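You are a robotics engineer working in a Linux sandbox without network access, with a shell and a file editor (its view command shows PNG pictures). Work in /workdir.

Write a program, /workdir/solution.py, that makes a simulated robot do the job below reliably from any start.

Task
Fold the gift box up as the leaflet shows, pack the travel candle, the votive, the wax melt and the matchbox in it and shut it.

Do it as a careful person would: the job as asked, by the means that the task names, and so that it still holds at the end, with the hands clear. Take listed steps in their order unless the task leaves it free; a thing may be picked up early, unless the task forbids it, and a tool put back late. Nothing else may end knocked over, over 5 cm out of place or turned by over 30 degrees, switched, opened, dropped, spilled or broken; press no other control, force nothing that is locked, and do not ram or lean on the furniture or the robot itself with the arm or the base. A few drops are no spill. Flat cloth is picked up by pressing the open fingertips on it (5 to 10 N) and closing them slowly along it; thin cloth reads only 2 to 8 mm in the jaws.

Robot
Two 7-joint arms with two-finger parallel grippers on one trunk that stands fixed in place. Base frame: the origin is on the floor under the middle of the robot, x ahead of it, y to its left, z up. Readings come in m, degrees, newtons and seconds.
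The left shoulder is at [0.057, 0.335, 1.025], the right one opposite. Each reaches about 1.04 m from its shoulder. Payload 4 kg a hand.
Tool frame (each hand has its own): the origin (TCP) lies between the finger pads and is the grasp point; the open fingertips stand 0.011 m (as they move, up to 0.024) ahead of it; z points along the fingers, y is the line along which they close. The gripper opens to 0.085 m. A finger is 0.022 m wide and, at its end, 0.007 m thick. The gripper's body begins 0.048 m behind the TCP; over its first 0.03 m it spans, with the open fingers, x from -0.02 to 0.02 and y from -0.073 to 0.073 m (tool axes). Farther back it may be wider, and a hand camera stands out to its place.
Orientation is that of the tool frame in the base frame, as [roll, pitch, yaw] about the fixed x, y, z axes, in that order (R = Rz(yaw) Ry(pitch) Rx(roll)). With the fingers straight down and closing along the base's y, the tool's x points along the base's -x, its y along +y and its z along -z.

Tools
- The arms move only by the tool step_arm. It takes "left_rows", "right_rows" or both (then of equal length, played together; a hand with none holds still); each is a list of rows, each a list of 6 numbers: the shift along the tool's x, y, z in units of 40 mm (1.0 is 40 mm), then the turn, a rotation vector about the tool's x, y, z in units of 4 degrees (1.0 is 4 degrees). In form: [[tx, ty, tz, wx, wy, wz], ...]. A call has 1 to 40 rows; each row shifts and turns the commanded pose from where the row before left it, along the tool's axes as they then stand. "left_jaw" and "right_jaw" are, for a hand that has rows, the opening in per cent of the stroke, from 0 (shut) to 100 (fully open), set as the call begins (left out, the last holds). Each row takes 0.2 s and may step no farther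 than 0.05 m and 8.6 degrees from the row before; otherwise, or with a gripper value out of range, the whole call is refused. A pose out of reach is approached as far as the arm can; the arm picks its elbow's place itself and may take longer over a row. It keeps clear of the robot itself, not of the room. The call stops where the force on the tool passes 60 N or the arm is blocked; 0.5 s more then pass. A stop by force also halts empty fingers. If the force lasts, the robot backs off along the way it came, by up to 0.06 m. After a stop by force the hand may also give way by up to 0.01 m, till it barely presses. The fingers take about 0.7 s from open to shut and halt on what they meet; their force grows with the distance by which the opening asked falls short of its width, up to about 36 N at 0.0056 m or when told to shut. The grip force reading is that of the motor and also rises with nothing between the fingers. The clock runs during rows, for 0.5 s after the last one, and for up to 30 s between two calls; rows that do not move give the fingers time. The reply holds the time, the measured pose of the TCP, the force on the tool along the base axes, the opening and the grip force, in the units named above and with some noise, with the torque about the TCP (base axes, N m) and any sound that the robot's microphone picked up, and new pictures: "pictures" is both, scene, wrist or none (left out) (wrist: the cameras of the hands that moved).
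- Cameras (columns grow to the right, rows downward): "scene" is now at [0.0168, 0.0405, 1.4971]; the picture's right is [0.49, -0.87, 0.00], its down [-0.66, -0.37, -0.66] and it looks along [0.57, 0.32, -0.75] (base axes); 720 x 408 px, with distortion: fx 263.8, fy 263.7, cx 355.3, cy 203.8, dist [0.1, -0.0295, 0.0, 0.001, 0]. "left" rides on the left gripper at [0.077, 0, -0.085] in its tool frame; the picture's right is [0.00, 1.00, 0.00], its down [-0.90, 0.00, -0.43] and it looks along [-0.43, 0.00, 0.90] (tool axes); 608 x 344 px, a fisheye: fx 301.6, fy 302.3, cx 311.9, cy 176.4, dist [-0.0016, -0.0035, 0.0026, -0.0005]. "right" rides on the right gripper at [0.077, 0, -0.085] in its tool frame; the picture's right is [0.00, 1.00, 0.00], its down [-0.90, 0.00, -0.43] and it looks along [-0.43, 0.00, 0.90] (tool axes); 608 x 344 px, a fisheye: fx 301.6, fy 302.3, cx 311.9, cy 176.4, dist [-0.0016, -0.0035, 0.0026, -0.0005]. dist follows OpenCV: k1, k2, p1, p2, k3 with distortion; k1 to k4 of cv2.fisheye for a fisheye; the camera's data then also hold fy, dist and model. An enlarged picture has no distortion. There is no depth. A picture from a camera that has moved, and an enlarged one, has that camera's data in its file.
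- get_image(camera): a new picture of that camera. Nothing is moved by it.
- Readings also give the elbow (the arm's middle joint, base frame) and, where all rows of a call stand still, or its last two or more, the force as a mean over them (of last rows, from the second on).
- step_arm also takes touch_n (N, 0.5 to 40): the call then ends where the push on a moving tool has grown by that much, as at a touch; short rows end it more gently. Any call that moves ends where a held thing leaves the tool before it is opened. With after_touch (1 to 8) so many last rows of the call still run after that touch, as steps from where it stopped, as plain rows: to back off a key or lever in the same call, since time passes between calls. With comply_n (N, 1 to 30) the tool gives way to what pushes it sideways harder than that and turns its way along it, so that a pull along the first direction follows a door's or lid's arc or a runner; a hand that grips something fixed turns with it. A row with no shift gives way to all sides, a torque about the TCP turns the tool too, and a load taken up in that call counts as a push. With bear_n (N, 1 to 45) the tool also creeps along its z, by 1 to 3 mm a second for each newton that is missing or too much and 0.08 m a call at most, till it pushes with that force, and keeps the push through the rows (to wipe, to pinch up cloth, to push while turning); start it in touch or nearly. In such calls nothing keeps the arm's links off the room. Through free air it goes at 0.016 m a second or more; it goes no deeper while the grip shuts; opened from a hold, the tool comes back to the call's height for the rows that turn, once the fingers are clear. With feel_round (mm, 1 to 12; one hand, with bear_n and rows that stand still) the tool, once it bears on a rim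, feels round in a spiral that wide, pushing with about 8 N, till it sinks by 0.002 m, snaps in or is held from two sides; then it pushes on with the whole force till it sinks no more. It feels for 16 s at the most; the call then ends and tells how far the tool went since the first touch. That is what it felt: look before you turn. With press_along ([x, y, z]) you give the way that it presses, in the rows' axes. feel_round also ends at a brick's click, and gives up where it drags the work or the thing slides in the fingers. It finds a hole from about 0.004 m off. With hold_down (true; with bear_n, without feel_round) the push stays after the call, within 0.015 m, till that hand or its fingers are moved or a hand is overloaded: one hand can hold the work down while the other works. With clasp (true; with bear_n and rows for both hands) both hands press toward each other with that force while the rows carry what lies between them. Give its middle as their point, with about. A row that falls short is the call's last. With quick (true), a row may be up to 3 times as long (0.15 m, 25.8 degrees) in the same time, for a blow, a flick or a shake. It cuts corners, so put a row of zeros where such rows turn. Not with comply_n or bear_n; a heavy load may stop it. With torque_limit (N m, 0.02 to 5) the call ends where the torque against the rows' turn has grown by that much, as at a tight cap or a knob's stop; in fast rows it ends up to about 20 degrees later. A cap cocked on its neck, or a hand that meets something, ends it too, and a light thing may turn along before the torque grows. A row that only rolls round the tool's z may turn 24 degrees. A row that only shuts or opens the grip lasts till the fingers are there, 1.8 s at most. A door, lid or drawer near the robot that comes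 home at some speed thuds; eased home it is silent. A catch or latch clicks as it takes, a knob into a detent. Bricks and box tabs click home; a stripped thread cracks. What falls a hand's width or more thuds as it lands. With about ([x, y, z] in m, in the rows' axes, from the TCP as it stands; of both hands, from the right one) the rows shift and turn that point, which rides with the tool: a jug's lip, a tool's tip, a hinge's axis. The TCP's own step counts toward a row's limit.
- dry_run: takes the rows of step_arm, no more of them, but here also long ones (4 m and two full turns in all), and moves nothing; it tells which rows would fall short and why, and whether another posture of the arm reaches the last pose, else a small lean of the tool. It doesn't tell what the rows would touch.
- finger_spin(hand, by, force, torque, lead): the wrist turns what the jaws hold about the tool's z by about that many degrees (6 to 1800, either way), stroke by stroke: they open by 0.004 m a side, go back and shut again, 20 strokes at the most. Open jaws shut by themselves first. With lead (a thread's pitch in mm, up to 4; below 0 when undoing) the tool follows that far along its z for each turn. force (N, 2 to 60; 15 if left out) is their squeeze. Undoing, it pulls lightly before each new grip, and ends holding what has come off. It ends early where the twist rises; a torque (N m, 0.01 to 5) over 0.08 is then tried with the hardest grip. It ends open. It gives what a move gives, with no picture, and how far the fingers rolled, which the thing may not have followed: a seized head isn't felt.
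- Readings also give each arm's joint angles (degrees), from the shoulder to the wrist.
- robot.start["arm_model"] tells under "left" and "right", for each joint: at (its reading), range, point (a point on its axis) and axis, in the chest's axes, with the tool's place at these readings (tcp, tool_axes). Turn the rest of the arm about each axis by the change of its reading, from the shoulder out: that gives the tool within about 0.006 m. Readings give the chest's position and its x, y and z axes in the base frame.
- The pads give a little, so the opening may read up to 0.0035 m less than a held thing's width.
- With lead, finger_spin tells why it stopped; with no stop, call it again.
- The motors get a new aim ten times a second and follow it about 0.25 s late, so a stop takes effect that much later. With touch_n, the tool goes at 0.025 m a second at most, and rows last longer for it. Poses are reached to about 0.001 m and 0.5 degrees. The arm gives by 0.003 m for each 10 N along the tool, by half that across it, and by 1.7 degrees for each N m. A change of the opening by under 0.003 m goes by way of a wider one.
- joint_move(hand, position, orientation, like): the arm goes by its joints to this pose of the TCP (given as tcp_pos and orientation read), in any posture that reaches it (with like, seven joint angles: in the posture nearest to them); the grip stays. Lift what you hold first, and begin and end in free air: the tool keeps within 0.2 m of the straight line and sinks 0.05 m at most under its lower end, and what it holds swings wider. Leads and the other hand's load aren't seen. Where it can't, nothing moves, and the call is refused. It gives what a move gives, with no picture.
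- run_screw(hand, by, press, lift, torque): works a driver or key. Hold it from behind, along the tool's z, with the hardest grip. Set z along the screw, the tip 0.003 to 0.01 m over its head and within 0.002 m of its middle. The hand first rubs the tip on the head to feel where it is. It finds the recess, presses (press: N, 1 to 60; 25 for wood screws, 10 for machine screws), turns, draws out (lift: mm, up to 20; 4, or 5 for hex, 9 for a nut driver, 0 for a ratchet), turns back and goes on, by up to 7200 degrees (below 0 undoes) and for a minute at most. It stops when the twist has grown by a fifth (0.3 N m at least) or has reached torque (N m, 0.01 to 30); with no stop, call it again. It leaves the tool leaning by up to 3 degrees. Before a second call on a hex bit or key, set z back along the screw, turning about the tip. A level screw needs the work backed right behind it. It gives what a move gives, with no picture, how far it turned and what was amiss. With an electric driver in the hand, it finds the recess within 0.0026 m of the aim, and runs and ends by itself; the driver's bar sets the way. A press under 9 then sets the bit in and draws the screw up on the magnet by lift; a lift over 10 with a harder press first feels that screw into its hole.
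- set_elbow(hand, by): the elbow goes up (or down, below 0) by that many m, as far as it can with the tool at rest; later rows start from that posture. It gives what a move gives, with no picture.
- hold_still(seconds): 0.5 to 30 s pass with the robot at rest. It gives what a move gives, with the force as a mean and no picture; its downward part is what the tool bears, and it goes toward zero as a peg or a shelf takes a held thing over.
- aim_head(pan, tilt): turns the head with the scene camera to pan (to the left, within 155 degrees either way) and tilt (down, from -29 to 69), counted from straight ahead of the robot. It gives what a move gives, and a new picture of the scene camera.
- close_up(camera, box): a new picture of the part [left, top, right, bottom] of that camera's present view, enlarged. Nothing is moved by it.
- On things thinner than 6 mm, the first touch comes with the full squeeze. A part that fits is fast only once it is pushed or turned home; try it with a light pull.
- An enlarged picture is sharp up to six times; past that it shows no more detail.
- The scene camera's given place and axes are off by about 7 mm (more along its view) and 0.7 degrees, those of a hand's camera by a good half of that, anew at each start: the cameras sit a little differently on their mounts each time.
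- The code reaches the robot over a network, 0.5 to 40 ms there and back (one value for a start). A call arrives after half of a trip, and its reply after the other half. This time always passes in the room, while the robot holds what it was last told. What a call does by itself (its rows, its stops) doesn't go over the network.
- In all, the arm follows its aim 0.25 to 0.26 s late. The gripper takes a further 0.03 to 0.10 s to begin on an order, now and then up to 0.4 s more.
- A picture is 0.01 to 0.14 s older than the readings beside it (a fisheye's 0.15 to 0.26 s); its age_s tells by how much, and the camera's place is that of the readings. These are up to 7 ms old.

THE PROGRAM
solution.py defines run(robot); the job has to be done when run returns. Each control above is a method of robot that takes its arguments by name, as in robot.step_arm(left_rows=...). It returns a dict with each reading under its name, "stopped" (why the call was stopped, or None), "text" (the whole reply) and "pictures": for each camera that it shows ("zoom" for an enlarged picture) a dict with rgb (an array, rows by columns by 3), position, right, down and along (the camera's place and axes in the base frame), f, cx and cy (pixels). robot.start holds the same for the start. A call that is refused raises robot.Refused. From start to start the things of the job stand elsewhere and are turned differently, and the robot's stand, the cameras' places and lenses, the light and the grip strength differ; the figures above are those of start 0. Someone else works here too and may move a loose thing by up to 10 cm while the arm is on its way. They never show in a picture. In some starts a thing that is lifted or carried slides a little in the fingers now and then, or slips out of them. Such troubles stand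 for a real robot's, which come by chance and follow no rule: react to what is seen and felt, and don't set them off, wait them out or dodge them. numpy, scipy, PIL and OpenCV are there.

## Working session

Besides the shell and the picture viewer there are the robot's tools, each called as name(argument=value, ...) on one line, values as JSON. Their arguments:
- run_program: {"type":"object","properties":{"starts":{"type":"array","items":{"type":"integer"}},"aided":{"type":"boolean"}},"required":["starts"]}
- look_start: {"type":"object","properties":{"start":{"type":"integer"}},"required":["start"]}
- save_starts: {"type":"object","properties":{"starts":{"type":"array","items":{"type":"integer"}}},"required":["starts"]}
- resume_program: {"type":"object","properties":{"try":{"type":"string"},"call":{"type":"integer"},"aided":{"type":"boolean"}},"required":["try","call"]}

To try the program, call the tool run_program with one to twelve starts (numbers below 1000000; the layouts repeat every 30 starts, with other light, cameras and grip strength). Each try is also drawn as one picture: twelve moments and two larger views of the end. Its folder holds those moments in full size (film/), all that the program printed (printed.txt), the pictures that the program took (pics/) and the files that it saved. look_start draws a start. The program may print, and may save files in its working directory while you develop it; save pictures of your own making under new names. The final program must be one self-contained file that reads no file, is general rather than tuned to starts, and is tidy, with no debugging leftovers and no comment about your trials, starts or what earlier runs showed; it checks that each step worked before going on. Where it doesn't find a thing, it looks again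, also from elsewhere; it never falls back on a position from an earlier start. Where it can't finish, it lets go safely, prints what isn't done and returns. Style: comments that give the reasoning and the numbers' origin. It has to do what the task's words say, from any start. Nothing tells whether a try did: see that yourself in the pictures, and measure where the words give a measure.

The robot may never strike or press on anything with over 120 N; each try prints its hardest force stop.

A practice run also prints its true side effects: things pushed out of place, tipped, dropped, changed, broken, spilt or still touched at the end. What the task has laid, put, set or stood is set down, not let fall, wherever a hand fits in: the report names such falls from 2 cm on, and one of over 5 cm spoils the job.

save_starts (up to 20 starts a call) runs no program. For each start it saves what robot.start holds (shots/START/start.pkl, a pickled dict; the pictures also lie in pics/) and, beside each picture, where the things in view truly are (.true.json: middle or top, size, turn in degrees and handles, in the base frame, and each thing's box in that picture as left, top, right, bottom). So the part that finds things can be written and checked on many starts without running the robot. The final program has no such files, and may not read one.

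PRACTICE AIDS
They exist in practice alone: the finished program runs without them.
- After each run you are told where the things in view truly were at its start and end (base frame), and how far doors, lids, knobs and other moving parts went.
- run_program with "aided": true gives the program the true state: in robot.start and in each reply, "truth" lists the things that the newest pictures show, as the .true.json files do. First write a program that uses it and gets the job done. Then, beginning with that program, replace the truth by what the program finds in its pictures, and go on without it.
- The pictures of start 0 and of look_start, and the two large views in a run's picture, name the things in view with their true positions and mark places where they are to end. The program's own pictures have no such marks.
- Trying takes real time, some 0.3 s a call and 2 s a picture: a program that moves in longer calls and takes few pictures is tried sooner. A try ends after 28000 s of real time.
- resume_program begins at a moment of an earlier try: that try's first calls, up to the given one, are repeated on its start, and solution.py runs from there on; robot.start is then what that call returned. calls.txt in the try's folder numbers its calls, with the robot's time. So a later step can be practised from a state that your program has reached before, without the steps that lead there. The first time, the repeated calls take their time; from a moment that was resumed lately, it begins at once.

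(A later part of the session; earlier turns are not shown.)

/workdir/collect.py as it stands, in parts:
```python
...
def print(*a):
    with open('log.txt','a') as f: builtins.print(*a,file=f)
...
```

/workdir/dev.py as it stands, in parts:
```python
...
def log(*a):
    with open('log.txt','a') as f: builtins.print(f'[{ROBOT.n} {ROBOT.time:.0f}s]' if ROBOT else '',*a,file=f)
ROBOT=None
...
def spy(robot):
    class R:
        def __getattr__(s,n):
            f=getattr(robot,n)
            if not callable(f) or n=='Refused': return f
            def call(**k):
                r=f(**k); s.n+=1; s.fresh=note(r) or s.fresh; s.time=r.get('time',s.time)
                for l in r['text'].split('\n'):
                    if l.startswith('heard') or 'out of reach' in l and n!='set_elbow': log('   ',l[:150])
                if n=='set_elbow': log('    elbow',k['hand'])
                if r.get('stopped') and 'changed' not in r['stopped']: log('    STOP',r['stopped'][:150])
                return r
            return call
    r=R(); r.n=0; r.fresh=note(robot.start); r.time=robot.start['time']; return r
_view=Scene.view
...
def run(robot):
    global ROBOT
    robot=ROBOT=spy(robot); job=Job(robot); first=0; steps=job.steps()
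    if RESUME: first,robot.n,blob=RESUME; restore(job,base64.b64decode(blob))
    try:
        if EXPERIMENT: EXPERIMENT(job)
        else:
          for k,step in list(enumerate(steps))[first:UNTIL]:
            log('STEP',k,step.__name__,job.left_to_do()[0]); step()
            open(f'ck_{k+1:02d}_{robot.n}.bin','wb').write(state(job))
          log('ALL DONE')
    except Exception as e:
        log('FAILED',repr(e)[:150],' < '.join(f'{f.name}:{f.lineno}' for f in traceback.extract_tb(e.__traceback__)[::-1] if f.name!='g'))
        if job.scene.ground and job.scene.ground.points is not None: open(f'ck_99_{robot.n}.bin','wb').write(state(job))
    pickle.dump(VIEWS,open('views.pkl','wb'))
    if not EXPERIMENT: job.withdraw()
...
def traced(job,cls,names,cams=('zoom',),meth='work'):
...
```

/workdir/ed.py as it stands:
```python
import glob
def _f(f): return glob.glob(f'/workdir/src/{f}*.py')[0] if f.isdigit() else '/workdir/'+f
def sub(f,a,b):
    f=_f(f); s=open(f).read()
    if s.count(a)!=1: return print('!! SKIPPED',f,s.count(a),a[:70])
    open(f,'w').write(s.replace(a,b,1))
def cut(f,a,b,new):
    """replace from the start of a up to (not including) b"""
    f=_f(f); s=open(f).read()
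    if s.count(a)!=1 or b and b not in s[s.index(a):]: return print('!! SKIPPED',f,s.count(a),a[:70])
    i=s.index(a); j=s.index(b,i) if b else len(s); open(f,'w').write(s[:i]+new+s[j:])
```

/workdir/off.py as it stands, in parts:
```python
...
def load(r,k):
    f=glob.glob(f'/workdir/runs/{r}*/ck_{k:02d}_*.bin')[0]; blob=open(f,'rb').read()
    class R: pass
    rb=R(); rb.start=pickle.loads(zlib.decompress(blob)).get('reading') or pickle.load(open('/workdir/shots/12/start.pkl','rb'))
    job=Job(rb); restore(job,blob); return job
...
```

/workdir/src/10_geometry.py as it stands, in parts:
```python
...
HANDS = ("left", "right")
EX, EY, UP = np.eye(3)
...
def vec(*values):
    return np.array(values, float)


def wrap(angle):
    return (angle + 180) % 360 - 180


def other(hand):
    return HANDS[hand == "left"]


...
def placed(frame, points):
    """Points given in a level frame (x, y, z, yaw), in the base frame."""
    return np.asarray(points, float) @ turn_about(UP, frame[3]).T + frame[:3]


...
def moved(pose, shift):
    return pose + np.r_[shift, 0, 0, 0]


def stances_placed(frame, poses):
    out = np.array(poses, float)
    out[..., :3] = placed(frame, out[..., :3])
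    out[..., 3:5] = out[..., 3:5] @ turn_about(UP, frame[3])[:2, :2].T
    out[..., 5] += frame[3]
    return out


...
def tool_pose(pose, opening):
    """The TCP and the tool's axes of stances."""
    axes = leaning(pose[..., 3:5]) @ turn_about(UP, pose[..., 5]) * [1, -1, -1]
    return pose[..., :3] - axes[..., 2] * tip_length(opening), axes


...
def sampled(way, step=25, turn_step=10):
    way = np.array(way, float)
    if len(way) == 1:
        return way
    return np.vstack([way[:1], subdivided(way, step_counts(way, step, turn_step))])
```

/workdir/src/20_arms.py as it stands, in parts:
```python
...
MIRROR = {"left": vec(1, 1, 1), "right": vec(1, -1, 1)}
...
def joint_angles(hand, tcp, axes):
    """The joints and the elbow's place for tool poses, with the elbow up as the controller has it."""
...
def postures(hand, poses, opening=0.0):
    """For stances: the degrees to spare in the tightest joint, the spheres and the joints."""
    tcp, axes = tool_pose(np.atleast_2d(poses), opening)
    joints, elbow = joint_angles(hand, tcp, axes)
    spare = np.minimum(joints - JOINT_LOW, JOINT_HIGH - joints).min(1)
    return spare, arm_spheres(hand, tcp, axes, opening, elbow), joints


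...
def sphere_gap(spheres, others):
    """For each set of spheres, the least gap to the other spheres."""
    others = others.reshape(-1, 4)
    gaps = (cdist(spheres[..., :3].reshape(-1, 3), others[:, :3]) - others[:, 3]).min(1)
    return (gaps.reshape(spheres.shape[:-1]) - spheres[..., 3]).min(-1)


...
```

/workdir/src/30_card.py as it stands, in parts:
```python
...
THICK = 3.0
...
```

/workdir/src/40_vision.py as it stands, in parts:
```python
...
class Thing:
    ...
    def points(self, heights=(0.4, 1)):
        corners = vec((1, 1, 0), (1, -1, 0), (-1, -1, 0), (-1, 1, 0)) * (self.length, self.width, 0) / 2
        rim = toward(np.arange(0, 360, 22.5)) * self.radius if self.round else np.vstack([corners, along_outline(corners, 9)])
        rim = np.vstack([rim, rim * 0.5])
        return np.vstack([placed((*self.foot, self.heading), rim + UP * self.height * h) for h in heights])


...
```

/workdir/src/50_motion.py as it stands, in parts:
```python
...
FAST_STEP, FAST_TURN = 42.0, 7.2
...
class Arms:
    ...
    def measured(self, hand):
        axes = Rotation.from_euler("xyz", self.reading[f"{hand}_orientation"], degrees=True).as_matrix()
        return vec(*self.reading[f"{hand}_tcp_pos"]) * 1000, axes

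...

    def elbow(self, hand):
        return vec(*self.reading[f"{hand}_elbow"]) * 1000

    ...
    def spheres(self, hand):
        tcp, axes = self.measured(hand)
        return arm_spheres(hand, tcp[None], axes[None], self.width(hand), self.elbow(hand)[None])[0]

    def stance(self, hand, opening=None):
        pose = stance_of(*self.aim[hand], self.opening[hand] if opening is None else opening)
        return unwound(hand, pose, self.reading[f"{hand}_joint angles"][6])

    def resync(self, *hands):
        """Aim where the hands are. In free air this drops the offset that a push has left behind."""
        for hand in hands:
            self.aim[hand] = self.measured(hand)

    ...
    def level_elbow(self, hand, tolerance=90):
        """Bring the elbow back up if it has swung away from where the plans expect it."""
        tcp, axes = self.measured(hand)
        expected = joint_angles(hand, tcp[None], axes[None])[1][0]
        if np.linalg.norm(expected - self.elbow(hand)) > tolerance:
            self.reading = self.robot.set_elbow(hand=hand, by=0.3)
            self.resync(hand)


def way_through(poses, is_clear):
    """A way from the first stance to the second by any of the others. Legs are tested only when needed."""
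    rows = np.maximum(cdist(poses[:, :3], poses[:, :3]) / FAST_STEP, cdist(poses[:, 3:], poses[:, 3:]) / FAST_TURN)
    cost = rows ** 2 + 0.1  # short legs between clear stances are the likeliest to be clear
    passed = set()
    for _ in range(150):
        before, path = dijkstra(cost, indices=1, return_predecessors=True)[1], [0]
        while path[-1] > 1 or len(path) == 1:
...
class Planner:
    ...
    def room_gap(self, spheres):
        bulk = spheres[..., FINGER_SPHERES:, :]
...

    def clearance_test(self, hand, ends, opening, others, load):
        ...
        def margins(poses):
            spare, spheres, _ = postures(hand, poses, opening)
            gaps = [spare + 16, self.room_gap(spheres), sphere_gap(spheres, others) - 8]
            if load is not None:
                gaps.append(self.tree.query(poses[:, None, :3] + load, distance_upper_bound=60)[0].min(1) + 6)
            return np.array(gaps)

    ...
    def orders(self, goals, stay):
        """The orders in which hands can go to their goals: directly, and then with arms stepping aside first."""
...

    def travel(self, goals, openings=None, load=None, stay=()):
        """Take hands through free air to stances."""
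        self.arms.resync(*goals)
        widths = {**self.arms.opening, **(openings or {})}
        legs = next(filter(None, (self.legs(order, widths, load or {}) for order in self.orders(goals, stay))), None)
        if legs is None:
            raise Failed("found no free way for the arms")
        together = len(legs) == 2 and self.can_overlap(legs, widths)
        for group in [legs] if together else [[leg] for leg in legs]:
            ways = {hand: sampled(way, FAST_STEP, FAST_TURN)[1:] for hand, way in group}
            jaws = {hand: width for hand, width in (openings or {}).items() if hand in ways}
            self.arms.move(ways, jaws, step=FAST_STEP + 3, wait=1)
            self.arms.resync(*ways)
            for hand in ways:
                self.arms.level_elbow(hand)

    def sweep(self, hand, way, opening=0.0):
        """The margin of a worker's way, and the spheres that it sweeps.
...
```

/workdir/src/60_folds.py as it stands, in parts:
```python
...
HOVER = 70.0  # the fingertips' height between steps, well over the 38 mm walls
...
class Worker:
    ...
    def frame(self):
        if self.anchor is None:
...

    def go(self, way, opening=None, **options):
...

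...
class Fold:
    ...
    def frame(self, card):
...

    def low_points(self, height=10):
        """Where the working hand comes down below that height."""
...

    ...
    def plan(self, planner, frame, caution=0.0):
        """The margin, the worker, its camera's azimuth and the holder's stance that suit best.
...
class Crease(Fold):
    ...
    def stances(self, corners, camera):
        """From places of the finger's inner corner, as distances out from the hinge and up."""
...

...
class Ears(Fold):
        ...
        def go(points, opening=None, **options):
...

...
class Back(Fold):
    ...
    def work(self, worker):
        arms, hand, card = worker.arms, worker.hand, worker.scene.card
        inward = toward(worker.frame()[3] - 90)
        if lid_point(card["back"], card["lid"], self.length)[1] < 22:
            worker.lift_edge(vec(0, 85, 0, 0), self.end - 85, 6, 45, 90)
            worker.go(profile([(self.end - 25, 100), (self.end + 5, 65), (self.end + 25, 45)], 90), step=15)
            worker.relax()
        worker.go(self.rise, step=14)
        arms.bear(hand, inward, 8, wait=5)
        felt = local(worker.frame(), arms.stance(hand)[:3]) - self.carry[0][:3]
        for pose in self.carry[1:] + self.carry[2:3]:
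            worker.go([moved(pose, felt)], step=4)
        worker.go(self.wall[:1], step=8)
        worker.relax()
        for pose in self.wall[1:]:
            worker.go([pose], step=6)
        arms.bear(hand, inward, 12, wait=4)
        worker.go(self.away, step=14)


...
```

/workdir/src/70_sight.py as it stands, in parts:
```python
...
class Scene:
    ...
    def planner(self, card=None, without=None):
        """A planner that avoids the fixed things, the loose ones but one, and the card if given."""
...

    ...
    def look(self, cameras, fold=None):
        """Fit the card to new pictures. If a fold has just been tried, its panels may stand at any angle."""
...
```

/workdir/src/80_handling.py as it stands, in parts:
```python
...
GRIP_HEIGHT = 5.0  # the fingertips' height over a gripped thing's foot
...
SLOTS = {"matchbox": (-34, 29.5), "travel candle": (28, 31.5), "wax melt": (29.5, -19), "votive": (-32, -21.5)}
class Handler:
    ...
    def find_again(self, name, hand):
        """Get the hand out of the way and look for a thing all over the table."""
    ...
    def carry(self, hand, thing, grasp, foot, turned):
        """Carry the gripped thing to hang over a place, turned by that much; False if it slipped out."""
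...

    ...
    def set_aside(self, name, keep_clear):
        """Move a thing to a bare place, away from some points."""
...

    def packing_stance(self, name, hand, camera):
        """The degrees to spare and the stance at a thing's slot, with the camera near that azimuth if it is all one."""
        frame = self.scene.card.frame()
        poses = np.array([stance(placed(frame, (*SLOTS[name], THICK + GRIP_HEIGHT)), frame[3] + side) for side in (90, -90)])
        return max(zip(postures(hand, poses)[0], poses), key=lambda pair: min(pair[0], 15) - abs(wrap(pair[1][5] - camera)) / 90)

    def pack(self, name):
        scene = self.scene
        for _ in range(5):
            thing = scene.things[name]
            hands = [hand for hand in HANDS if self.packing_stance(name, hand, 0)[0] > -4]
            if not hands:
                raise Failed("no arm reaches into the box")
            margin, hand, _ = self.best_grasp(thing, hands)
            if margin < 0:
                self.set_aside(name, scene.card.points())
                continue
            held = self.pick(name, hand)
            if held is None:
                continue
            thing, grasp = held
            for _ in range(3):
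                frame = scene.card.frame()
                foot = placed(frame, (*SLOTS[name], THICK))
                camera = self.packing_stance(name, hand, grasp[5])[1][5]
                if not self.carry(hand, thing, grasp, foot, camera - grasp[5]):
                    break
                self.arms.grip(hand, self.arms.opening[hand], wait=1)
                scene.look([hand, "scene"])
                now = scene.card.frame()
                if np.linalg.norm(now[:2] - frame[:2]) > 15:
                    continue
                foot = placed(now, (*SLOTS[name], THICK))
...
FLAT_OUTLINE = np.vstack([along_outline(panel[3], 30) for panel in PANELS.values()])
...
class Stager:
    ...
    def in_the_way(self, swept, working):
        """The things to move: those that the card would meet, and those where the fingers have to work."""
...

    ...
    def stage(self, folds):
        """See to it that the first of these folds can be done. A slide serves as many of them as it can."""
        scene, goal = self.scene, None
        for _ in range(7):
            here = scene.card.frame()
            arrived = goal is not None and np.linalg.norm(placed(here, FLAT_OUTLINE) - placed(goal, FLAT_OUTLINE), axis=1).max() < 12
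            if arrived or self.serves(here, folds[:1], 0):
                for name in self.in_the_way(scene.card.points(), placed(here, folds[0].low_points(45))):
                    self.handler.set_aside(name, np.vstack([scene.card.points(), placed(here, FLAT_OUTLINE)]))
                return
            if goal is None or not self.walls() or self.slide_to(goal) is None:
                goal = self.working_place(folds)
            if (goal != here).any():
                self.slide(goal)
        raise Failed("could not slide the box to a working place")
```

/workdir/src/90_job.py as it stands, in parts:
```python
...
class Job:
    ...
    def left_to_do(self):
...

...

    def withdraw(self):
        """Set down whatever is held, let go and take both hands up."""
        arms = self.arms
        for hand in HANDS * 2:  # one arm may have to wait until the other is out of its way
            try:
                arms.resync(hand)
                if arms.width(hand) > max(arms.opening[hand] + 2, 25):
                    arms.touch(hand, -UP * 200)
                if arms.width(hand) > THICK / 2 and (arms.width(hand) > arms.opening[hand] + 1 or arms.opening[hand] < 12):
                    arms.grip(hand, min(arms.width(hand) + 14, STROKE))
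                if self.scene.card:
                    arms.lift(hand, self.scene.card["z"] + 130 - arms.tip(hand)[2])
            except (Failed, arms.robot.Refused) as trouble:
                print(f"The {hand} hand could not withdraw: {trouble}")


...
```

```bash
cd /workdir && cat > t13.py <<'EOF'
exec(open('/workdir/off.py').read())
job=load('060_start60',8); sc=job.scene; arms=job.arms; fold=job.folds[0]
print({h:arms.reading[f'{h}_joint angles'] for h in HANDS})
planned=fold.frame(sc.card)
m,hand,cam,hold=fold.plan(sc.planner(),planned,0); print(m,hand,cam,hold)
holder,over=other(hand),np.r_[hold[:2],planned[2]+HOVER,hold[3:]]
P=sc.planner(sc.card); goals={holder:over,hand:stances_placed(planned,fold.ways[cam][0])}
w=dict.fromkeys(HANDS,0)
legs=next(filter(None,(P.legs(o,w,{}) for o in P.orders(goals,()))))
for h,way in legs:
    print(h,way); print(postures(h,sampled(way,FAST_STEP,FAST_TURN))[2][::2])
j2=load('060_start60',99); print({h:j2.arms.reading[f'{h}_joint angles'] for h in HANDS})
EOF
python3 t13.py
```

```text
{'left': [-0.8, 33.7, -7.5, 110.7, -29.2, 29.9, -10.7], 'right': [-1.8, 72.3, -64.3, 49.5, -152.2, -78.3, 83.3]}
16.0 left -90 [485.  175.2 750.1 -35.4  -6.3 210.1]
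right [[600.   11.8 844.   16.2 -27.6 -60.1]
 [558.2   9.2 912.6  11.4 -14.  172.5]
 [506.1 103.6 919.2   0.9 -17.  190.2]
 [476.7 120.4 898.4  -9.4 -15.7 197.2]
 [485.  175.2 809.9 -35.4  -6.3 210.1]]
[[-17.1  59.8  -0.   50.6 -31.6  79.5 -68.6]
 [-17.6  59.   -0.   51.1 -30.8  79.4 -55.2]
 [-18.   58.2  -0.   51.6 -30.   79.3 -41.8]
 [-18.5  57.4   0.   52.1 -29.2  79.2 -28.5]
 [-18.9  56.6   0.   52.5 -28.4  79.2 -15.2]
 [-19.4  55.9   0.   52.8 -27.5  79.2  -1.8]
 [-19.8  55.2   0.   53.2 -26.7  79.2  11.5]
 [-20.3  54.4   0.   53.5 -25.8  79.3  24.8]
 [-20.8  53.8   0.   53.8 -25.   79.4  38.1]
 [-21.3  53.1   0.   54.  -24.1  79.5  51.3]
 [-21.8  52.4   0.   54.2 -23.3  79.7  64.6]
 [-22.3  51.8  -0.   54.4 -22.4  79.9  77.9]
 [-22.8  51.2  -0.   54.5 -21.6  80.1  91.1]
 [-23.3  50.6  -0.   54.6 -20.7  80.4 104.4]
 [-23.8  50.    0.   54.7 -19.9  80.7 117.7]
 [-24.3  49.5   0.   54.7 -19.   81.  130.9]
 [-24.8  48.9  -0.   54.7 -18.2  81.3 144.2]
 [-28.8  45.1   0.   61.1 -17.7  74.1 154.5]
 [-37.1  40.    0.   70.4 -16.1  60.8 159.9]
 [-45.2  35.   -0.   84.5  -6.5  42.9 156.1]
 [-53.1  38.   -0.   88.4  15.6  32.9 137.7]
 [-60.6  43.9  -0.   89.4  44.9  31.6 111.2]]
left [[515.7 187.7 809.1  -7.3  19.   30.4]
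 [515.7 187.7 849.9  -7.3  19.   30.4]
 [527.6 134.1 939.9   0.    0.  120.1]
 [527.6 134.1 939.9   0.    0.  120.1]]
[[  -5.4   33.3    0.   110.8  -36.3   31.7   -5.3]
 [  -7.    28.3    0.   106.9  -26.9   38.9  -24. ]
 [ -10.1   27.6   -0.   103.3  -19.9   42.6  -47.2]
 [ -13.    27.4   -0.    99.4  -14.2   47.   -68.8]
 [ -15.8   27.7    0.    95.1   -9.5   51.9  -89. ]
 [ -18.5   28.3   -0.    90.5   -5.7   57.3 -108. ]
 [ -20.9   29.4   -0.    85.6   -2.6   63.  -126.1]
 [ -23.2   30.8   -0.    80.3    0.    68.9 -143.4]]
{'left': [-0.8, 33.8, -7.5, 110.6, -29.2, 29.9, -10.7], 'right': [3.6, 90.4, -126.2, 53.6, -91.2, -108.4, 175.1]}
```

```bash
cd /workdir && cat > t13.py <<'EOF'
exec(open('/workdir/off.py').read())
import re
for f in sorted(glob.glob('/workdir/runs/0[56]*/ck_*.bin')):
    d=pickle.loads(zlib.decompress(open(f,'rb').read())); r=d.get('reading')
    if not r: continue
    out=[]
    for h in HANDS:
        J=np.array(r[f'{h}_joint angles']); ax=Rotation.from_euler("xyz",r[f"{h}_orientation"],degrees=True).as_matrix()
        M=joint_angles(h,np.array(r[f'{h}_tcp_pos'])[None]*1000,ax[None])[0][0]
        if J[5]<0 or abs(J[2])>60: out.append(f'{h} {J.round()} model {M.round()}')
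    if out: print(f[14:],*out)
EOF
python3 t13.py
```

```text
051_start60/ck_99_142.bin right [ 78.  47.  43. 115.  73.  -6.  82.] model [-49.  41.  -0. 113.  98.  23.  68.]
055_start61/ck_99_388.bin left [ 79.  40.  24. 116. -31. -12.  89.] model [-63.  39.   0. 115. 119.  23. -55.]
060_start60/ck_07_231.bin right [ 81.  43.  21. 108. -78. -11. 131.] model [-67.  42.  -0. 106.  99.  24. -39.]
060_start60/ck_08_291.bin right [  -2.   72.  -64.   50. -152.  -78.   83.] model [-17.  60.  -0.  51. -32.  80. -69.]
060_start60/ck_99_292.bin right [   4.   90. -126.   54.  -91. -108.  175.] model [-21.  53.  -0.  54. -25.  79.  41.]
```

```bash
cd /workdir && cat > x1.py <<'EOF'
def EXPERIMENT(job):
    r=ROBOT; arms=job.arms
    def jm(hand,pose,flip):
        tcp,axes=tool_pose(pose[None],85); J=joint_angles(hand,tcp,axes)[0][0]; J[0]*=-1
        if flip: J[4]=wrap(J[4]+180); J[5]*=-1; J[6]=wrap(J[6]+180)
        t=r.time
        try:
            arms.reading=r.joint_move(hand=hand,position=(tcp[0]/1000).tolist(),orientation=Rotation.from_matrix(axes[0]).as_euler('xyz',degrees=True).tolist(),like=J.tolist())
            log(flip,J,'->',vec(*arms.reading[f'{hand}_joint angles']),r.time-t,arms.reading['stopped'],arms.reading['text'][:200].replace('\n','|'))
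        except r.Refused as e: log(flip,J,'refused',str(e)[:300])
    for pose in (stance((480,-300,1040),60),stance((480,-250,1040),90,30,-160),stance((550,-200,1040),-60,32,-60)):
        jm('right',pose,True); jm('right',pose,False)
EOF
./B exp=x1.py
```

```text
(no output)
```

run_program(starts=[60], aided=true)

```text
start 60: the program ran to its end; ended at 64 s after 6 calls; force stops 0; side effects: none; picture: runs/061_start60/film.png
truly, at the start (base frame, m): gift box middle [0.604, 0.075, 0.741], turned -58.0 degrees; travel candle middle [0.481, 0.241, 0.753], turned 29.0 degrees; gift box inside top [0.606, 0.075, 0.743], turned -58.0 degrees; votive middle [0.729, -0.093, 0.754], turned 173.0 degrees; wax melt middle [0.65, 0.29, 0.749], turned 33.0 degrees; matchbox middle [0.821, 0.021, 0.748], turned 115.0 degrees; gift box right front ear middle [0.582, -0.044, 0.741], turned to 0.0 degrees (shut 90.0, open 0.0); gift box inner wall middle [0.5, 0.009, 0.741], turned to 0.0 degrees (shut 90.0, open 0.0); gift box wall top middle [0.517, 0.02, 0.741], turned to 0.0 degrees (shut 90.0, open 0.0); gift box front wall middle [0.535, 0.031, 0.741], turned to -0.0 degrees (shut 90.0, open 0.0); gift box left back ear middle [0.626, 0.193, 0.741], turned to 0.0 degrees (shut 90.0, open 0.0); gift box right side middle [0.651, -0.001, 0.741], turned to 0.0 degrees (shut 90.0, open 0.0); gift box left side middle [0.557, 0.15, 0.741], turned to 0.0 degrees (shut 90.0, open 0.0); leaflet middle [0.802, 0.427, 0.873], turned -47.0 degrees; gift box left lid wing middle [0.698, 0.227, 0.741], turned to 0.0 degrees (shut 90.0, open 0.0); gift box left front ear middle [0.488, 0.106, 0.741], turned to 0.0 degrees (shut 90.0, open 0.0)
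truly, at the end (base frame, m): gift box middle [0.604, 0.075, 0.741], turned -58.0 degrees; travel candle middle [0.481, 0.241, 0.753], turned 29.0 degrees; gift box inside top [0.606, 0.075, 0.743], turned -58.0 degrees; votive middle [0.729, -0.093, 0.754], turned 173.0 degrees; wax melt middle [0.65, 0.29, 0.749], turned 33.0 degrees; matchbox middle [0.821, 0.021, 0.748], turned 115.0 degrees; gift box left back ear middle [0.626, 0.193, 0.741], turned to 0.0 degrees (shut 90.0, open 0.0); gift box left side middle [0.557, 0.15, 0.741], turned to 0.0 degrees (shut 90.0, open 0.0); leaflet middle [0.802, 0.427, 0.873], turned -47.0 degrees; gift box left lid wing middle [0.698, 0.227, 0.741], turned to 0.0 degrees (shut 90.0, open 0.0); gift box right front ear middle [0.582, -0.044, 0.741], turned to 0.0 degrees (shut 90.0, open 0.0); gift box left front ear middle [0.488, 0.106, 0.741], turned to 0.0 degrees (shut 90.0, open 0.0); gift box inner wall middle [0.5, 0.009, 0.741], turned to 0.0 degrees (shut 90.0, open 0.0); gift box back wall middle [0.674, 0.118, 0.741], turned to -0.0 degrees (shut 90.0, open 0.0); gift box right side middle [0.651, -0.001, 0.741], turned to 0.0 degrees (shut 90.0, open 0.0); gift box wall top middle [0.517, 0.02, 0.741], turned to 0.0 degrees (shut 90.0, open 0.0)
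truly, parts that move: gift box right front ear turns from 90 (shut) to 0 (open) degrees: 0 at the start, 0 to 0 on the way, 0 at the end; gift box inner wall turns from 90 (shut) to 0 (open) degrees: 0 at the start, 0 to 0 on the way, 0 at the end; gift box wall top turns from 90 (shut) to 0 (open) degrees: 0 at the start, 0 to 0 on the way, 0 at the end; gift box front wall turns from 90 (shut) to 0 (open) degrees: -0 at the start, -0 to -0 on the way, -0 at the end; gift box left back ear turns from 90 (shut) to 0 (open) degrees: 0 at the start, 0 to 0 on the way, 0 at the end; gift box right side turns from 90 (shut) to 0 (open) degrees: 0 at the start, 0 to 0 on the way, 0 at the end; gift box left side turns from 90 (shut) to 0 (open) degrees: 0 at the start, 0 to 0 on the way, 0 at the end; gift box left lid wing turns from 90 (shut) to 0 (open) degrees: 0 at the start, 0 to 0 on the way, 0 at the end
```

```bash
cd /workdir && cat runs/061_start60/log.txt | cut -c1-420
```

```text
[1 16s] True [   4.8   15.8    0.    86.9 -180.   -77.3 -124.8] -> [  -8.3   16.7  -16.8   86.5 -174.9  -77.4 -129. ] 15.7 None time: 15.7|left_tcp_pos: [0.5081, 0.3677, 0.9752]|left_orientation: [180.0, 0.1, 180.0]|left_wrist_force: [0.0, -0.2, -0.4]|left_moment: [-0.03, 0.0, 0.02]|left_gripper_width: 0.0854|left_gripper_forc
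[2 31s] False [ 4.8 15.8  0.  86.9 -0.  77.3 55.2] -> [ 3.4 15.8 -0.7 86.9  0.2 77.3 55.9] 15.2 None time: 30.9|left_tcp_pos: [0.5081, 0.3677, 0.9752]|left_orientation: [180.0, 0.1, 180.0]|left_wrist_force: [-0.2, 0.1, -0.6]|left_moment: [0.02, -0.04, 0.03]|left_gripper_width: 0.0854|left_gripper_for
[3 34s] True [-173.6    2.2  180.   116.2  168.8  -37.2  -89.2] -> [  2.6  -2.4  -2.1 116.4 -13.   37.4  93.8] 2.700000000000003 None time: 33.6|left_tcp_pos: [0.5081, 0.3676, 0.9752]|left_orientation: [180.0, 0.1, 180.0]|left_wrist_force: [-0.1, 0.2, 0.3]|left_moment: [0.02, 0.04, 0.02]|left_gripper_width: 0.0854|left_gripper_force
[4 34s] False [-173.6    2.2  180.   116.2  -11.2   37.2   90.8] -> [  2.6  -2.3  -2.1 116.3 -13.   37.4  93.8] 0.7999999999999972 None time: 34.4|left_tcp_pos: [0.5081, 0.3677, 0.9752]|left_orientation: [180.0, 0.1, 180.0]|left_wrist_force: [-0.1, -0.4, -0.4]|left_moment: [0.0, 0.0, -0.03]|left_gripper_width: 0.0854|left_gripper_forc
[5 44s] True [ -1.2  38.7   0.   58.9 152.7 -99.2 120.8] -> [ -1.6  38.8   0.5  58.7 152.3 -99.7 121.3] 9.300000000000004 None time: 43.7|left_tcp_pos: [0.5081, 0.3677, 0.9752]|left_orientation: [180.0, 0.1, 180.0]|left_wrist_force: [0.3, 0.1, -0.3]|left_moment: [0.02, -0.01, 0.02]|left_gripper_width: 0.0854|left_gripper_forc
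[6 64s] False [ -1.2  38.7   0.   58.9 -27.3  99.2 -59.2] -> [ -1.7  38.7   0.3  58.9 -27.3  99.5 -58.3] 20.39999999999999 None time: 64.1|left_tcp_pos: [0.5081, 0.3676, 0.9752]|left_orientation: [180.0, 0.1, 180.0]|left_wrist_force: [0.1, -0.6, 0.1]|left_moment: [0.0, -0.03, 0.0]|left_gripper_width: 0.0854|left_gripper_force:
```

```bash
cd /workdir && cat src/70_* && cat > e.py <<'EOF'
from ed import *
sub('50','''    def elbow(self, hand):''','''    def joints(self, hand):
        return vec(*self.reading[f"{hand}_joint angles"])

    def elbow(self, hand):''')
sub('50','''self.reading[f"{hand}_joint angles"][6])''','''self.joints(hand)[6])''')
sub('50','''            self.reading = self.robot.set_elbow(hand=hand, by=0.3)
            self.resync(hand)
''','''            self.reading = self.robot.set_elbow(hand=hand, by=0.3)
            self.resync(hand)

    def take_planned_posture(self, hand):
        """Go by the joints to the posture that the plans expect. The robot counts the first joint the other way."""
        tcp, axes = self.measured(hand)
        like = joint_angles(hand, tcp[None], axes[None])[0][0] * (-1, 1, 1, 1, 1, 1, 1)
        self.reading = self.robot.joint_move(hand=hand, position=(tcp / 1000).tolist(), like=like.tolist(),
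                                             orientation=list(self.reading[f"{hand}_orientation"]))
        self.resync(hand)
''')
sub('50','''            spare, spheres, _ = postures(hand, poses, opening)
            gaps = [spare + 16, self.room_gap(spheres), sphere_gap(spheres, others) - 8]
''','''            spare, spheres, joints = postures(hand, poses, opening)
            gaps = [spare + 16, joints[:, 5] - 14, self.room_gap(spheres), sphere_gap(spheres, others) - 8]
''')
sub('50','''    def travel(self, goals, openings=None, load=None, stay=()):
        """Take hands through free air to stances."""
        self.arms.resync(*goals)
''','''    def unflip(self, hand):
        """Turn back a wrist that has passed through its straight position. It swings by up to 200 mm, so it does that high up."""
        arms = self.arms
        here = arms.stance(hand)
        rise = UP * max(self.table + 330 - here[2], 0)
        ways = [[moved(here, rise / 3), moved(here, rise + vec(x, y, 0) * MIRROR[hand])] for x in (0, -80) for y in (0, 100, 200)]
        sweeps = [self.sweep(hand, way) for way in ways]
        arms.go(hand, ways[np.argmax([min(margin, sphere_gap(spheres, arms.spheres(other(hand))).min()) for margin, spheres in sweeps])])
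        arms.take_planned_posture(hand)

    def travel(self, goals, openings=None, load=None, stay=()):
        """Take hands through free air to stances."""
        self.arms.resync(*goals)
        for hand in goals:
            if self.arms.joints(hand)[5] < 0 and not load:
                self.unflip(hand)
''')
sub('50','''        spare, spheres, _ = postures(hand, poses, opening)
        # Of equally free stances: the most upright, which slips least, and the nearest.
        change = wrap(poses[:, 3:] - self.arms.stance(hand)[3:])
        effort = 0.08 * np.linalg.norm(poses[:, 3:5], axis=1) + 0.01 * np.linalg.norm(change, axis=1)
''','''        spare, spheres, joints = postures(hand, poses, opening)
        # Of equally free stances: the most upright, which slips least, the nearest, and one with a well bent wrist.
        change = wrap(poses[:, 3:] - self.arms.stance(hand)[3:])
        effort = 0.08 * np.linalg.norm(poses[:, 3:5], axis=1) + 0.01 * np.linalg.norm(change, axis=1)
        effort += 0.3 * np.maximum(36 - joints[:, 5], 0)
''')
sub('90','''    def withdraw(self):''','''    def attempt(self, step):
        """Do a step. If an arm is stopped on the way, see where everything is and begin the step again."""
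        for tries_left in (2, 1, 0):
            try:
                return step()
            except (Blocked, self.arms.robot.Refused):
                if not tries_left or self.stager is None:
                    raise
            self.withdraw()
            self.scene.look([*HANDS, "scene"])
            for name in SLOTS.keys() - self.scene.things.keys() - self.scene.packed.keys():
                self.handler.find_again(name, HANDS[0])

    def withdraw(self):''')
sub('90','''            step()
    except (Failed''','''            job.attempt(step)
    except (Failed''')
sub('dev.py',"job.left_to_do()[0]); step()","job.left_to_do()[0]); job.attempt(step)")
sub('dev.py',"if n=='set_elbow': log('    elbow',k['hand'])","if n in('set_elbow','joint_move'): log('    '+n,k['hand'])")
sub('dev.py',"                if r.get('stopped') and","""                for h in HANDS:
                    if f'{h}_joint angles' in r and (r[f'{h}_joint angles'][5]<0)!=s.flip[h]: s.flip[h]^=True; log('    FLIP',h,r[f'{h}_joint angles'],[f.name for f in traceback.extract_stack()][-6:-1])
                if r.get('stopped') and""")
sub('dev.py',"r=R(); r.n=0;","r=R(); r.n=0; r.flip=dict.fromkeys(HANDS,False);")
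EOF
python3 e.py; cat L
```

```text
# ---------------------------------------------------------------------------------------------
# Keeping track of the table, the box and the things
# ---------------------------------------------------------------------------------------------

USUAL_TABLE = 740.0  # only the first guess at its height; pictures and a touch correct it
TALLEST = 320.0  # until the table is mapped, the hands stay this high over it
# Stances that take the arms out of the scene camera's sight, tried in turn.
OUT_OF_SIGHT = [{"left": (360, 600), "right": (150, -730)}, {"left": (150, 730), "right": (360, -600)}]


class Scene:
    """What the robot knows of the room, and the looking that keeps it up to date."""

    def __init__(self, robot, arms):
        self.robot, self.arms = robot, arms
        self.errors = {camera: np.zeros(6) for camera in (*HANDS, "scene")}
        self.card = self.ground = self.wide = None
        self.things, self.packed = {}, {}
        self.calibrated = []

    def view(self, camera, picture=None):
        if picture is None:
            picture = self.robot.get_image(camera=camera)["pictures"][camera]
        mount = np.eye(3) if camera == "scene" else self.arms.measured(camera)[1]
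        blockers = [self.arms.spheres(hand) for hand in HANDS]
        return View(picture, camera, mount, self.errors[camera], np.vstack(blockers))

    def close_up(self, centre, half):
        """The scene camera's view of that many mm to either side of a point."""
        rows, columns = self.wide.labels.shape
        wide = min(self.wide.picture["f"] * half / np.linalg.norm(centre - self.wide.eye()) * 1.15, columns / 2)
        size = vec(wide, min(0.6 * wide, rows / 2))
        middle = self.wide.project(centre).clip(size, vec(columns, rows) - size)
        box = np.r_[middle - size, middle + size].round().astype(int).tolist()
        return self.view("scene", self.robot.close_up(camera="scene", box=box)["pictures"]["zoom"])

    def planner(self, card=None, without=None):
        """A planner that avoids the fixed things, the loose ones but one, and the card if given."""
        things = [thing.points() for name, thing in {**self.things, **self.packed}.items() if name != without]
        return Planner(self.arms, self.card["z"], np.vstack([self.ground.points, *things] + ([card.points()] if card else [])))

    def survey(self):
        """Find the blank, the four things and the room that the table leaves."""
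        pan, tilt = self.arms.reading["head pan, tilt"]
        table, doubt = (self.card["z"], 0.01) if self.card else (USUAL_TABLE, 20)
        planner = self.planner() if self.card else Planner(self.arms, table + TALLEST - 100, np.zeros((1, 3)))
        for parks, aside in zip(OUT_OF_SIGHT * 3, (0, 0, 35, -35, 70, -70)):
            planner.travel({hand: stance((x, y, table + TALLEST), np.sign(y) * 90) for hand, (x, y) in parks.items()})
            if aside:
                self.robot.aim_head(pan=pan + aside, tilt=min(tilt, 50))
            self.wide = self.view("scene")
            self.card = find_blank(self.wide, table, doubt)
            if self.card is None:
                continue
            self.ground = TableMap(self.wide, self.card)
            self.things = {}
            if self.search_things(THINGS):
                self.ground.complete(self.things.values())
                return
        raise Failed("could not find the blank" if self.card is None else
                     "could not find the " + ", ".join(name for name in THINGS if name not in self.things))

    def search_things(self, names):
        """Look for things in close-ups all round the box; True if all were found."""
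        middle, missing = self.card.points().mean(0) * (1, 1, 0) + UP * self.card["z"], list(names)
        for shift, half in [(0 * UP, 480)] + [(toward(angle) * 300, 330) for angle in range(0, 360, 60)]:
            view = self.close_up(middle + shift, half)
            for name in list(missing):
                thing = find_thing(view, name, self.ground, middle + shift, half + 70, 2.0)
                if thing:
                    self.things[name] = thing
                    missing.remove(name)
            if not missing:
                return True
        return False

    def notice_moved_things(self, view):
        """Someone else may move a thing by up to 100 mm."""
        for name, known in self.things.items():
            thing = find_thing(view, name, self.ground, known.foot, 130, 2.0)
            if thing and np.linalg.norm(thing.foot - known.foot) > 20:
                self.things[name] = thing

    def calibrate(self, hand):
        """Fit a hand camera's mount, and the scene camera's, to views of the flat blank from three sides."""
        for _ in range(3):
            views = []
            heading = azimuth(self.card.frame()[:3] - SHOULDER * MIRROR[hand])
            planner = self.planner()
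            for side, height in ((90, 200), (-90, 170), (0, 130)):
                middle = placed(self.card.frame(), (0, 40, height))
                poses = np.array([stance(middle - toward(heading) * back, heading + side, tilt, heading + 180)
                                  for back in range(30, 330, 30) for tilt in (0, 25)])
                margins = [planner.sweep(hand, [pose])[0] for pose in poses]
                planner.travel({hand: poses[np.argmax(np.minimum(margins, 6))]}, {hand: 0})
                self.arms.grip(hand, 0, wait=1)
                views.append(self.view(hand))
            self.card = self.refound(views[-1:])
            if not self.calibrated:
                self.feel_height(hand)
            planner.park(hand)
            views.append(self.close_up(placed(self.card.frame(), (0, 50, 0)), 300))
            self.card = self.refound(views[-1:])
            # A view from before someone moved the blank would spoil the fit.
            if all(np.linalg.norm((self.refound([view]).frame() - self.card.frame())[:2]) < 35 for view in views):
                self.card, share, _ = fitted(self.card, views, dict(x=20, y=20, yaw=5), self.errors)
                if share > 0.8:
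                    self.calibrated.append(hand)
                    return
                self.errors[hand][:] = self.errors["scene"][:] = 0
        raise Failed("the pictures of the blank do not agree")

    def feel_height(self, hand):
        """A touch on the blank gives the table's height."""
        arms, planner = self.arms, self.planner()
        spots = [spot for spot in placed(self.card.frame(), [(x, y, 30) for x in (-30, 30) for y in (-30, 20, 150)])
                 if self.ground.at(self.ground.room, spot) > 15]
        poses = np.array([stance(spot, camera) for spot in spots for camera in range(0, 360, 45)])
        planner.travel({hand: planner.best_stance(hand, poses, arms.spheres(other(hand)))[1]})
        if not arms.touch(hand, -UP * 55):
            raise Failed("felt no table under the blank")
        self.card = self.card.changed({"z": arms.tip(hand)[2] - THICK})
        arms.lift(hand)

    def refound(self, views, trial=None):
        """The card, which may have been moved by a hand's width."""
        trial = trial or self.card
        card, share, _ = fitted(trial, views, dict(x=15, y=15, yaw=5))
        if share > 0.75:
            return card
        for reach, step in ((120, 15), (60, 8), (24, 4)):
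            for name, scale in (("x", 1), ("y", 1), ("yaw", 0.4)):
                trial = scanned(trial, views, name, trial[name] + np.arange(-reach, reach + 1, step) * scale, 0)
        trial, trial_share, _ = fitted(trial, views, dict(x=15, y=15, yaw=8))
        return trial if trial_share > share + 0.15 else card

    def look(self, cameras, fold=None):
        """Fit the card to new pictures. If a fold has just been tried, its panels may stand at any angle."""
        middle = self.card.points().mean(0)
        views = [self.close_up(middle, 330) if camera == "scene" else self.view(camera)
                 for camera in cameras if camera in (*self.calibrated, "scene")]
        card, share = self.refitted(self.card, views, fold)
        if share < 0.6:
            if "scene" not in cameras:
                views.append(self.close_up(middle, 330))
            card, share = max((card, share), self.refitted(self.refound(views, card), views, fold), key=lambda fit: fit[1])
        self.card = card
        for view in views:
            if view.camera == "scene":
                self.notice_moved_things(view)
        return share

    @staticmethod
    def refitted(card, views, fold):
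        # Panels that stand free can give by a few degrees; flat ones lie on the table.
        spread = dict(x=6, y=6, yaw=3, **{name: 3 for name in PANELS if abs(card[name]) > 2})
        if fold:
            spread.update(dict.fromkeys(fold.result, 5))
            mishap = max(map(card.changed, fold.mishaps), key=lambda outcome: agreement(outcome, views))
            outcomes = [fitted(outcome, views, spread)[0] for outcome in (card.changed(fold.result), mishap)]
            card = max(outcomes, key=lambda outcome: agreement(outcome, views))
            for name in fold.least:
                card = scanned(card, views, name, range(-40 * (name in EARS_IN), 125, 8), 5)
        return fitted(card, views, spread)[:2]
#!/bin/bash
# usage: L start [first step] [v] -> lines of the newest log of that start
d=$(ls -d /workdir/runs/*_start$1 | tail -1); echo $d
( if [ -n "$2" ] && grep -q "STEP $2 " $d/log.txt; then sed -n "/STEP $2 /,\$p" $d/log.txt; elif [ -n "$2" ] && [ "$2" != 0 ]; then tail -n 8 $d/log.txt; else cat $d/log.txt; fi ) | ( if [ "$3" = v ]; then cat; else grep -v "look1\|elbow\|preview"; fi ) | sed 's/array(//g;s/)//g;s/  */ /g;s/\[ /[/g;s/ \]/]/g;s/\.\([] ,]\)/\1/g' | cut -c1-330; tail -n 3 $d/printed.txt
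```

```bash
cd /workdir && cat > e.py <<'EOF'
from ed import *
sub('80','''                for name in self.in_the_way(scene.card.points(), placed(here, folds[0].low_points(45))):
                    self.handler.set_aside(name, np.vstack([scene.card.points(), placed(here, FLAT_OUTLINE)]))
''','''                working = placed(here, folds[0].low_points(45))
                for name in self.in_the_way(scene.card.points(), working):
                    self.handler.set_aside(name, np.vstack([scene.card.points(), placed(here, FLAT_OUTLINE), working]))
''')
cut('80','''    def packing_stance(self''','''    def pack(self''','''    def packing_stance(self, name):
        """The stance at a thing's slot. The camera points to the box's front, away from the standing lid."""
        return stances_placed(self.scene.card.frame(), stance((*SLOTS[name], THICK + GRIP_HEIGHT), -90))

''')
sub('80','''if self.packing_stance(name, hand, 0)[0] > -4]''','''if postures(hand, self.packing_stance(name))[0][0] > -4]''')
sub('80','''camera = self.packing_stance(name, hand, grasp[5])[1][5]''','''camera = self.packing_stance(name)[5]''')
sub('60','''        for pose in self.carry[1:] + self.carry[2:3]:
            worker.go([moved(pose, felt)], step=4)
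''','''        worker.go([moved(pose, felt) for pose in self.carry[1:] + self.carry[2:3]], step=4)
''')
sub('60','''        for pose in self.wall[1:]:
            worker.go([pose], step=6)
''','''        worker.go(self.wall[1:], step=6)
''')
EOF
python3 e.py
cat > x3.py <<'EOF'
_init=Job.__init__
def __init__(job,robot):
    _init(job,robot)
    for c in (Back,LayBack,Crease): traced(job,c,['base','back','lid','flap','left wing','right wing'])
    traced(job,Shut,['base','back','lid','flap','left wing','right wing','left back ear','right back ear','left side'])
Job.__init__=__init__
EOF
./B exp=x3.py from=055_start60:6
```

```text
055_start60 call 164
```

resume_program(try="055_start60", call=164, aided=true)

```text
start 60: the program ran to its end; ended at 659 s after 285 calls; force stops 0; side effects: none; picture: runs/062_start60/film.png
truly, at the start (base frame, m): gift box middle [0.604, 0.075, 0.741], turned -58.0 degrees; travel candle middle [0.481, 0.241, 0.753], turned 29.0 degrees; gift box inside top [0.606, 0.075, 0.743], turned -58.0 degrees; votive middle [0.729, -0.093, 0.754], turned 173.0 degrees; wax melt middle [0.65, 0.29, 0.749], turned 33.0 degrees; matchbox middle [0.821, 0.021, 0.748], turned 115.0 degrees; gift box right front ear middle [0.582, -0.044, 0.741], turned to 0.0 degrees (shut 90.0, open 0.0); gift box inner wall middle [0.5, 0.009, 0.741], turned to 0.0 degrees (shut 90.0, open 0.0); gift box wall top middle [0.517, 0.02, 0.741], turned to 0.0 degrees (shut 90.0, open 0.0); gift box front wall middle [0.535, 0.031, 0.741], turned to -0.0 degrees (shut 90.0, open 0.0); gift box left back ear middle [0.626, 0.193, 0.741], turned to 0.0 degrees (shut 90.0, open 0.0); gift box right side middle [0.651, -0.001,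 0.741], turned to 0.0 degrees (shut 90.0, open 0.0); gift box left side middle [0.557, 0.15, 0.741], turned to 0.0 degrees (shut 90.0, open 0.0); leaflet middle [0.802, 0.427, 0.873], turned -47.0 degrees; gift box left lid wing middle [0.698, 0.227, 0.741], turned to 0.0 degrees (shut 90.0, open 0.0); gift box left front ear middle [0.488, 0.106, 0.741], turned to 0.0 degrees (shut 90.0, open 0.0)
truly, at the end (base frame, m): gift box middle [0.485, 0.189, 0.741], turned -149.0 degrees; travel candle middle [0.561, 0.365, 0.753], turned 29.0 degrees; gift box inside top [0.486, 0.188, 0.743], turned -149.0 degrees; votive middle [0.729, -0.093, 0.754], turned 173.0 degrees; wax melt middle [0.65, 0.29, 0.749], turned 33.0 degrees; matchbox middle [0.532, 0.178, 0.751], turned 121.0 degrees; gift box lid flap middle [0.574, 0.041, 0.848], turned to 93.3 degrees (shut 90.0, open 0.0); gift box lid middle [0.556, 0.072, 0.801], turned to 0.9 degrees (shut 90.0, open 0.0); gift box left lid wing middle [0.609, 0.111, 0.812], turned to 92.4 degrees (shut 90.0, open 0.0); gift box right lid wing middle [0.495, 0.043, 0.812], turned to 92.9 degrees (shut 90.0, open 0.0); gift box left back ear middle [0.561, 0.163, 0.759], turned to 86.0 degrees (shut 90.0, open 0.0); gift box left side middle [0.546, 0.226, 0.759], turned to 89.7 degrees (shut 90.0, open 0.0); gift box back wall middle [0.525, 0.123, 0.752], turned to 38.5 degrees (shut 90.0, open 0.0); gift box wall top middle [0.454, 0.242, 0.776], turned to 91.4 degrees (shut 90.0, open 0.0); gift box right back ear middle [0.472, 0.111, 0.759], turned to 90.9 degrees (shut 90.0, open 0.0); gift box inner wall middle [0.455, 0.239, 0.759], turned to 87.4 degrees (shut 90.0, open 0.0)
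truly, parts that move: gift box right front ear turns from 90 (shut) to 0 (open) degrees: 0 at the start, 0 to 98.7 on the way, 89.4 at the end; gift box inner wall turns from 90 (shut) to 0 (open) degrees: 0 at the start, 0 to 108.1 on the way, 87.4 at the end; gift box wall top turns from 90 (shut) to 0 (open) degrees: 0 at the start, 0 to 97.9 on the way, 91.4 at the end; gift box front wall turns from 90 (shut) to 0 (open) degrees: -0 at the start, -0.2 to 90.8 on the way, 89.1 at the end; gift box left back ear turns from 90 (shut) to 0 (open) degrees: 0 at the start, 0 to 93.8 on the way, 86 at the end; gift box right side turns from 90 (shut) to 0 (open) degrees: 0 at the start, 0 to 90.8 on the way, 89.1 at the end; gift box left side turns from 90 (shut) to 0 (open) degrees: 0 at the start, 0 to 90.8 on the way, 89.7 at the end; gift box left lid wing turns from 90 (shut) to 0 (open) degrees: 0 at the start, 0 to 172 on the way, 92.4 at the end
```

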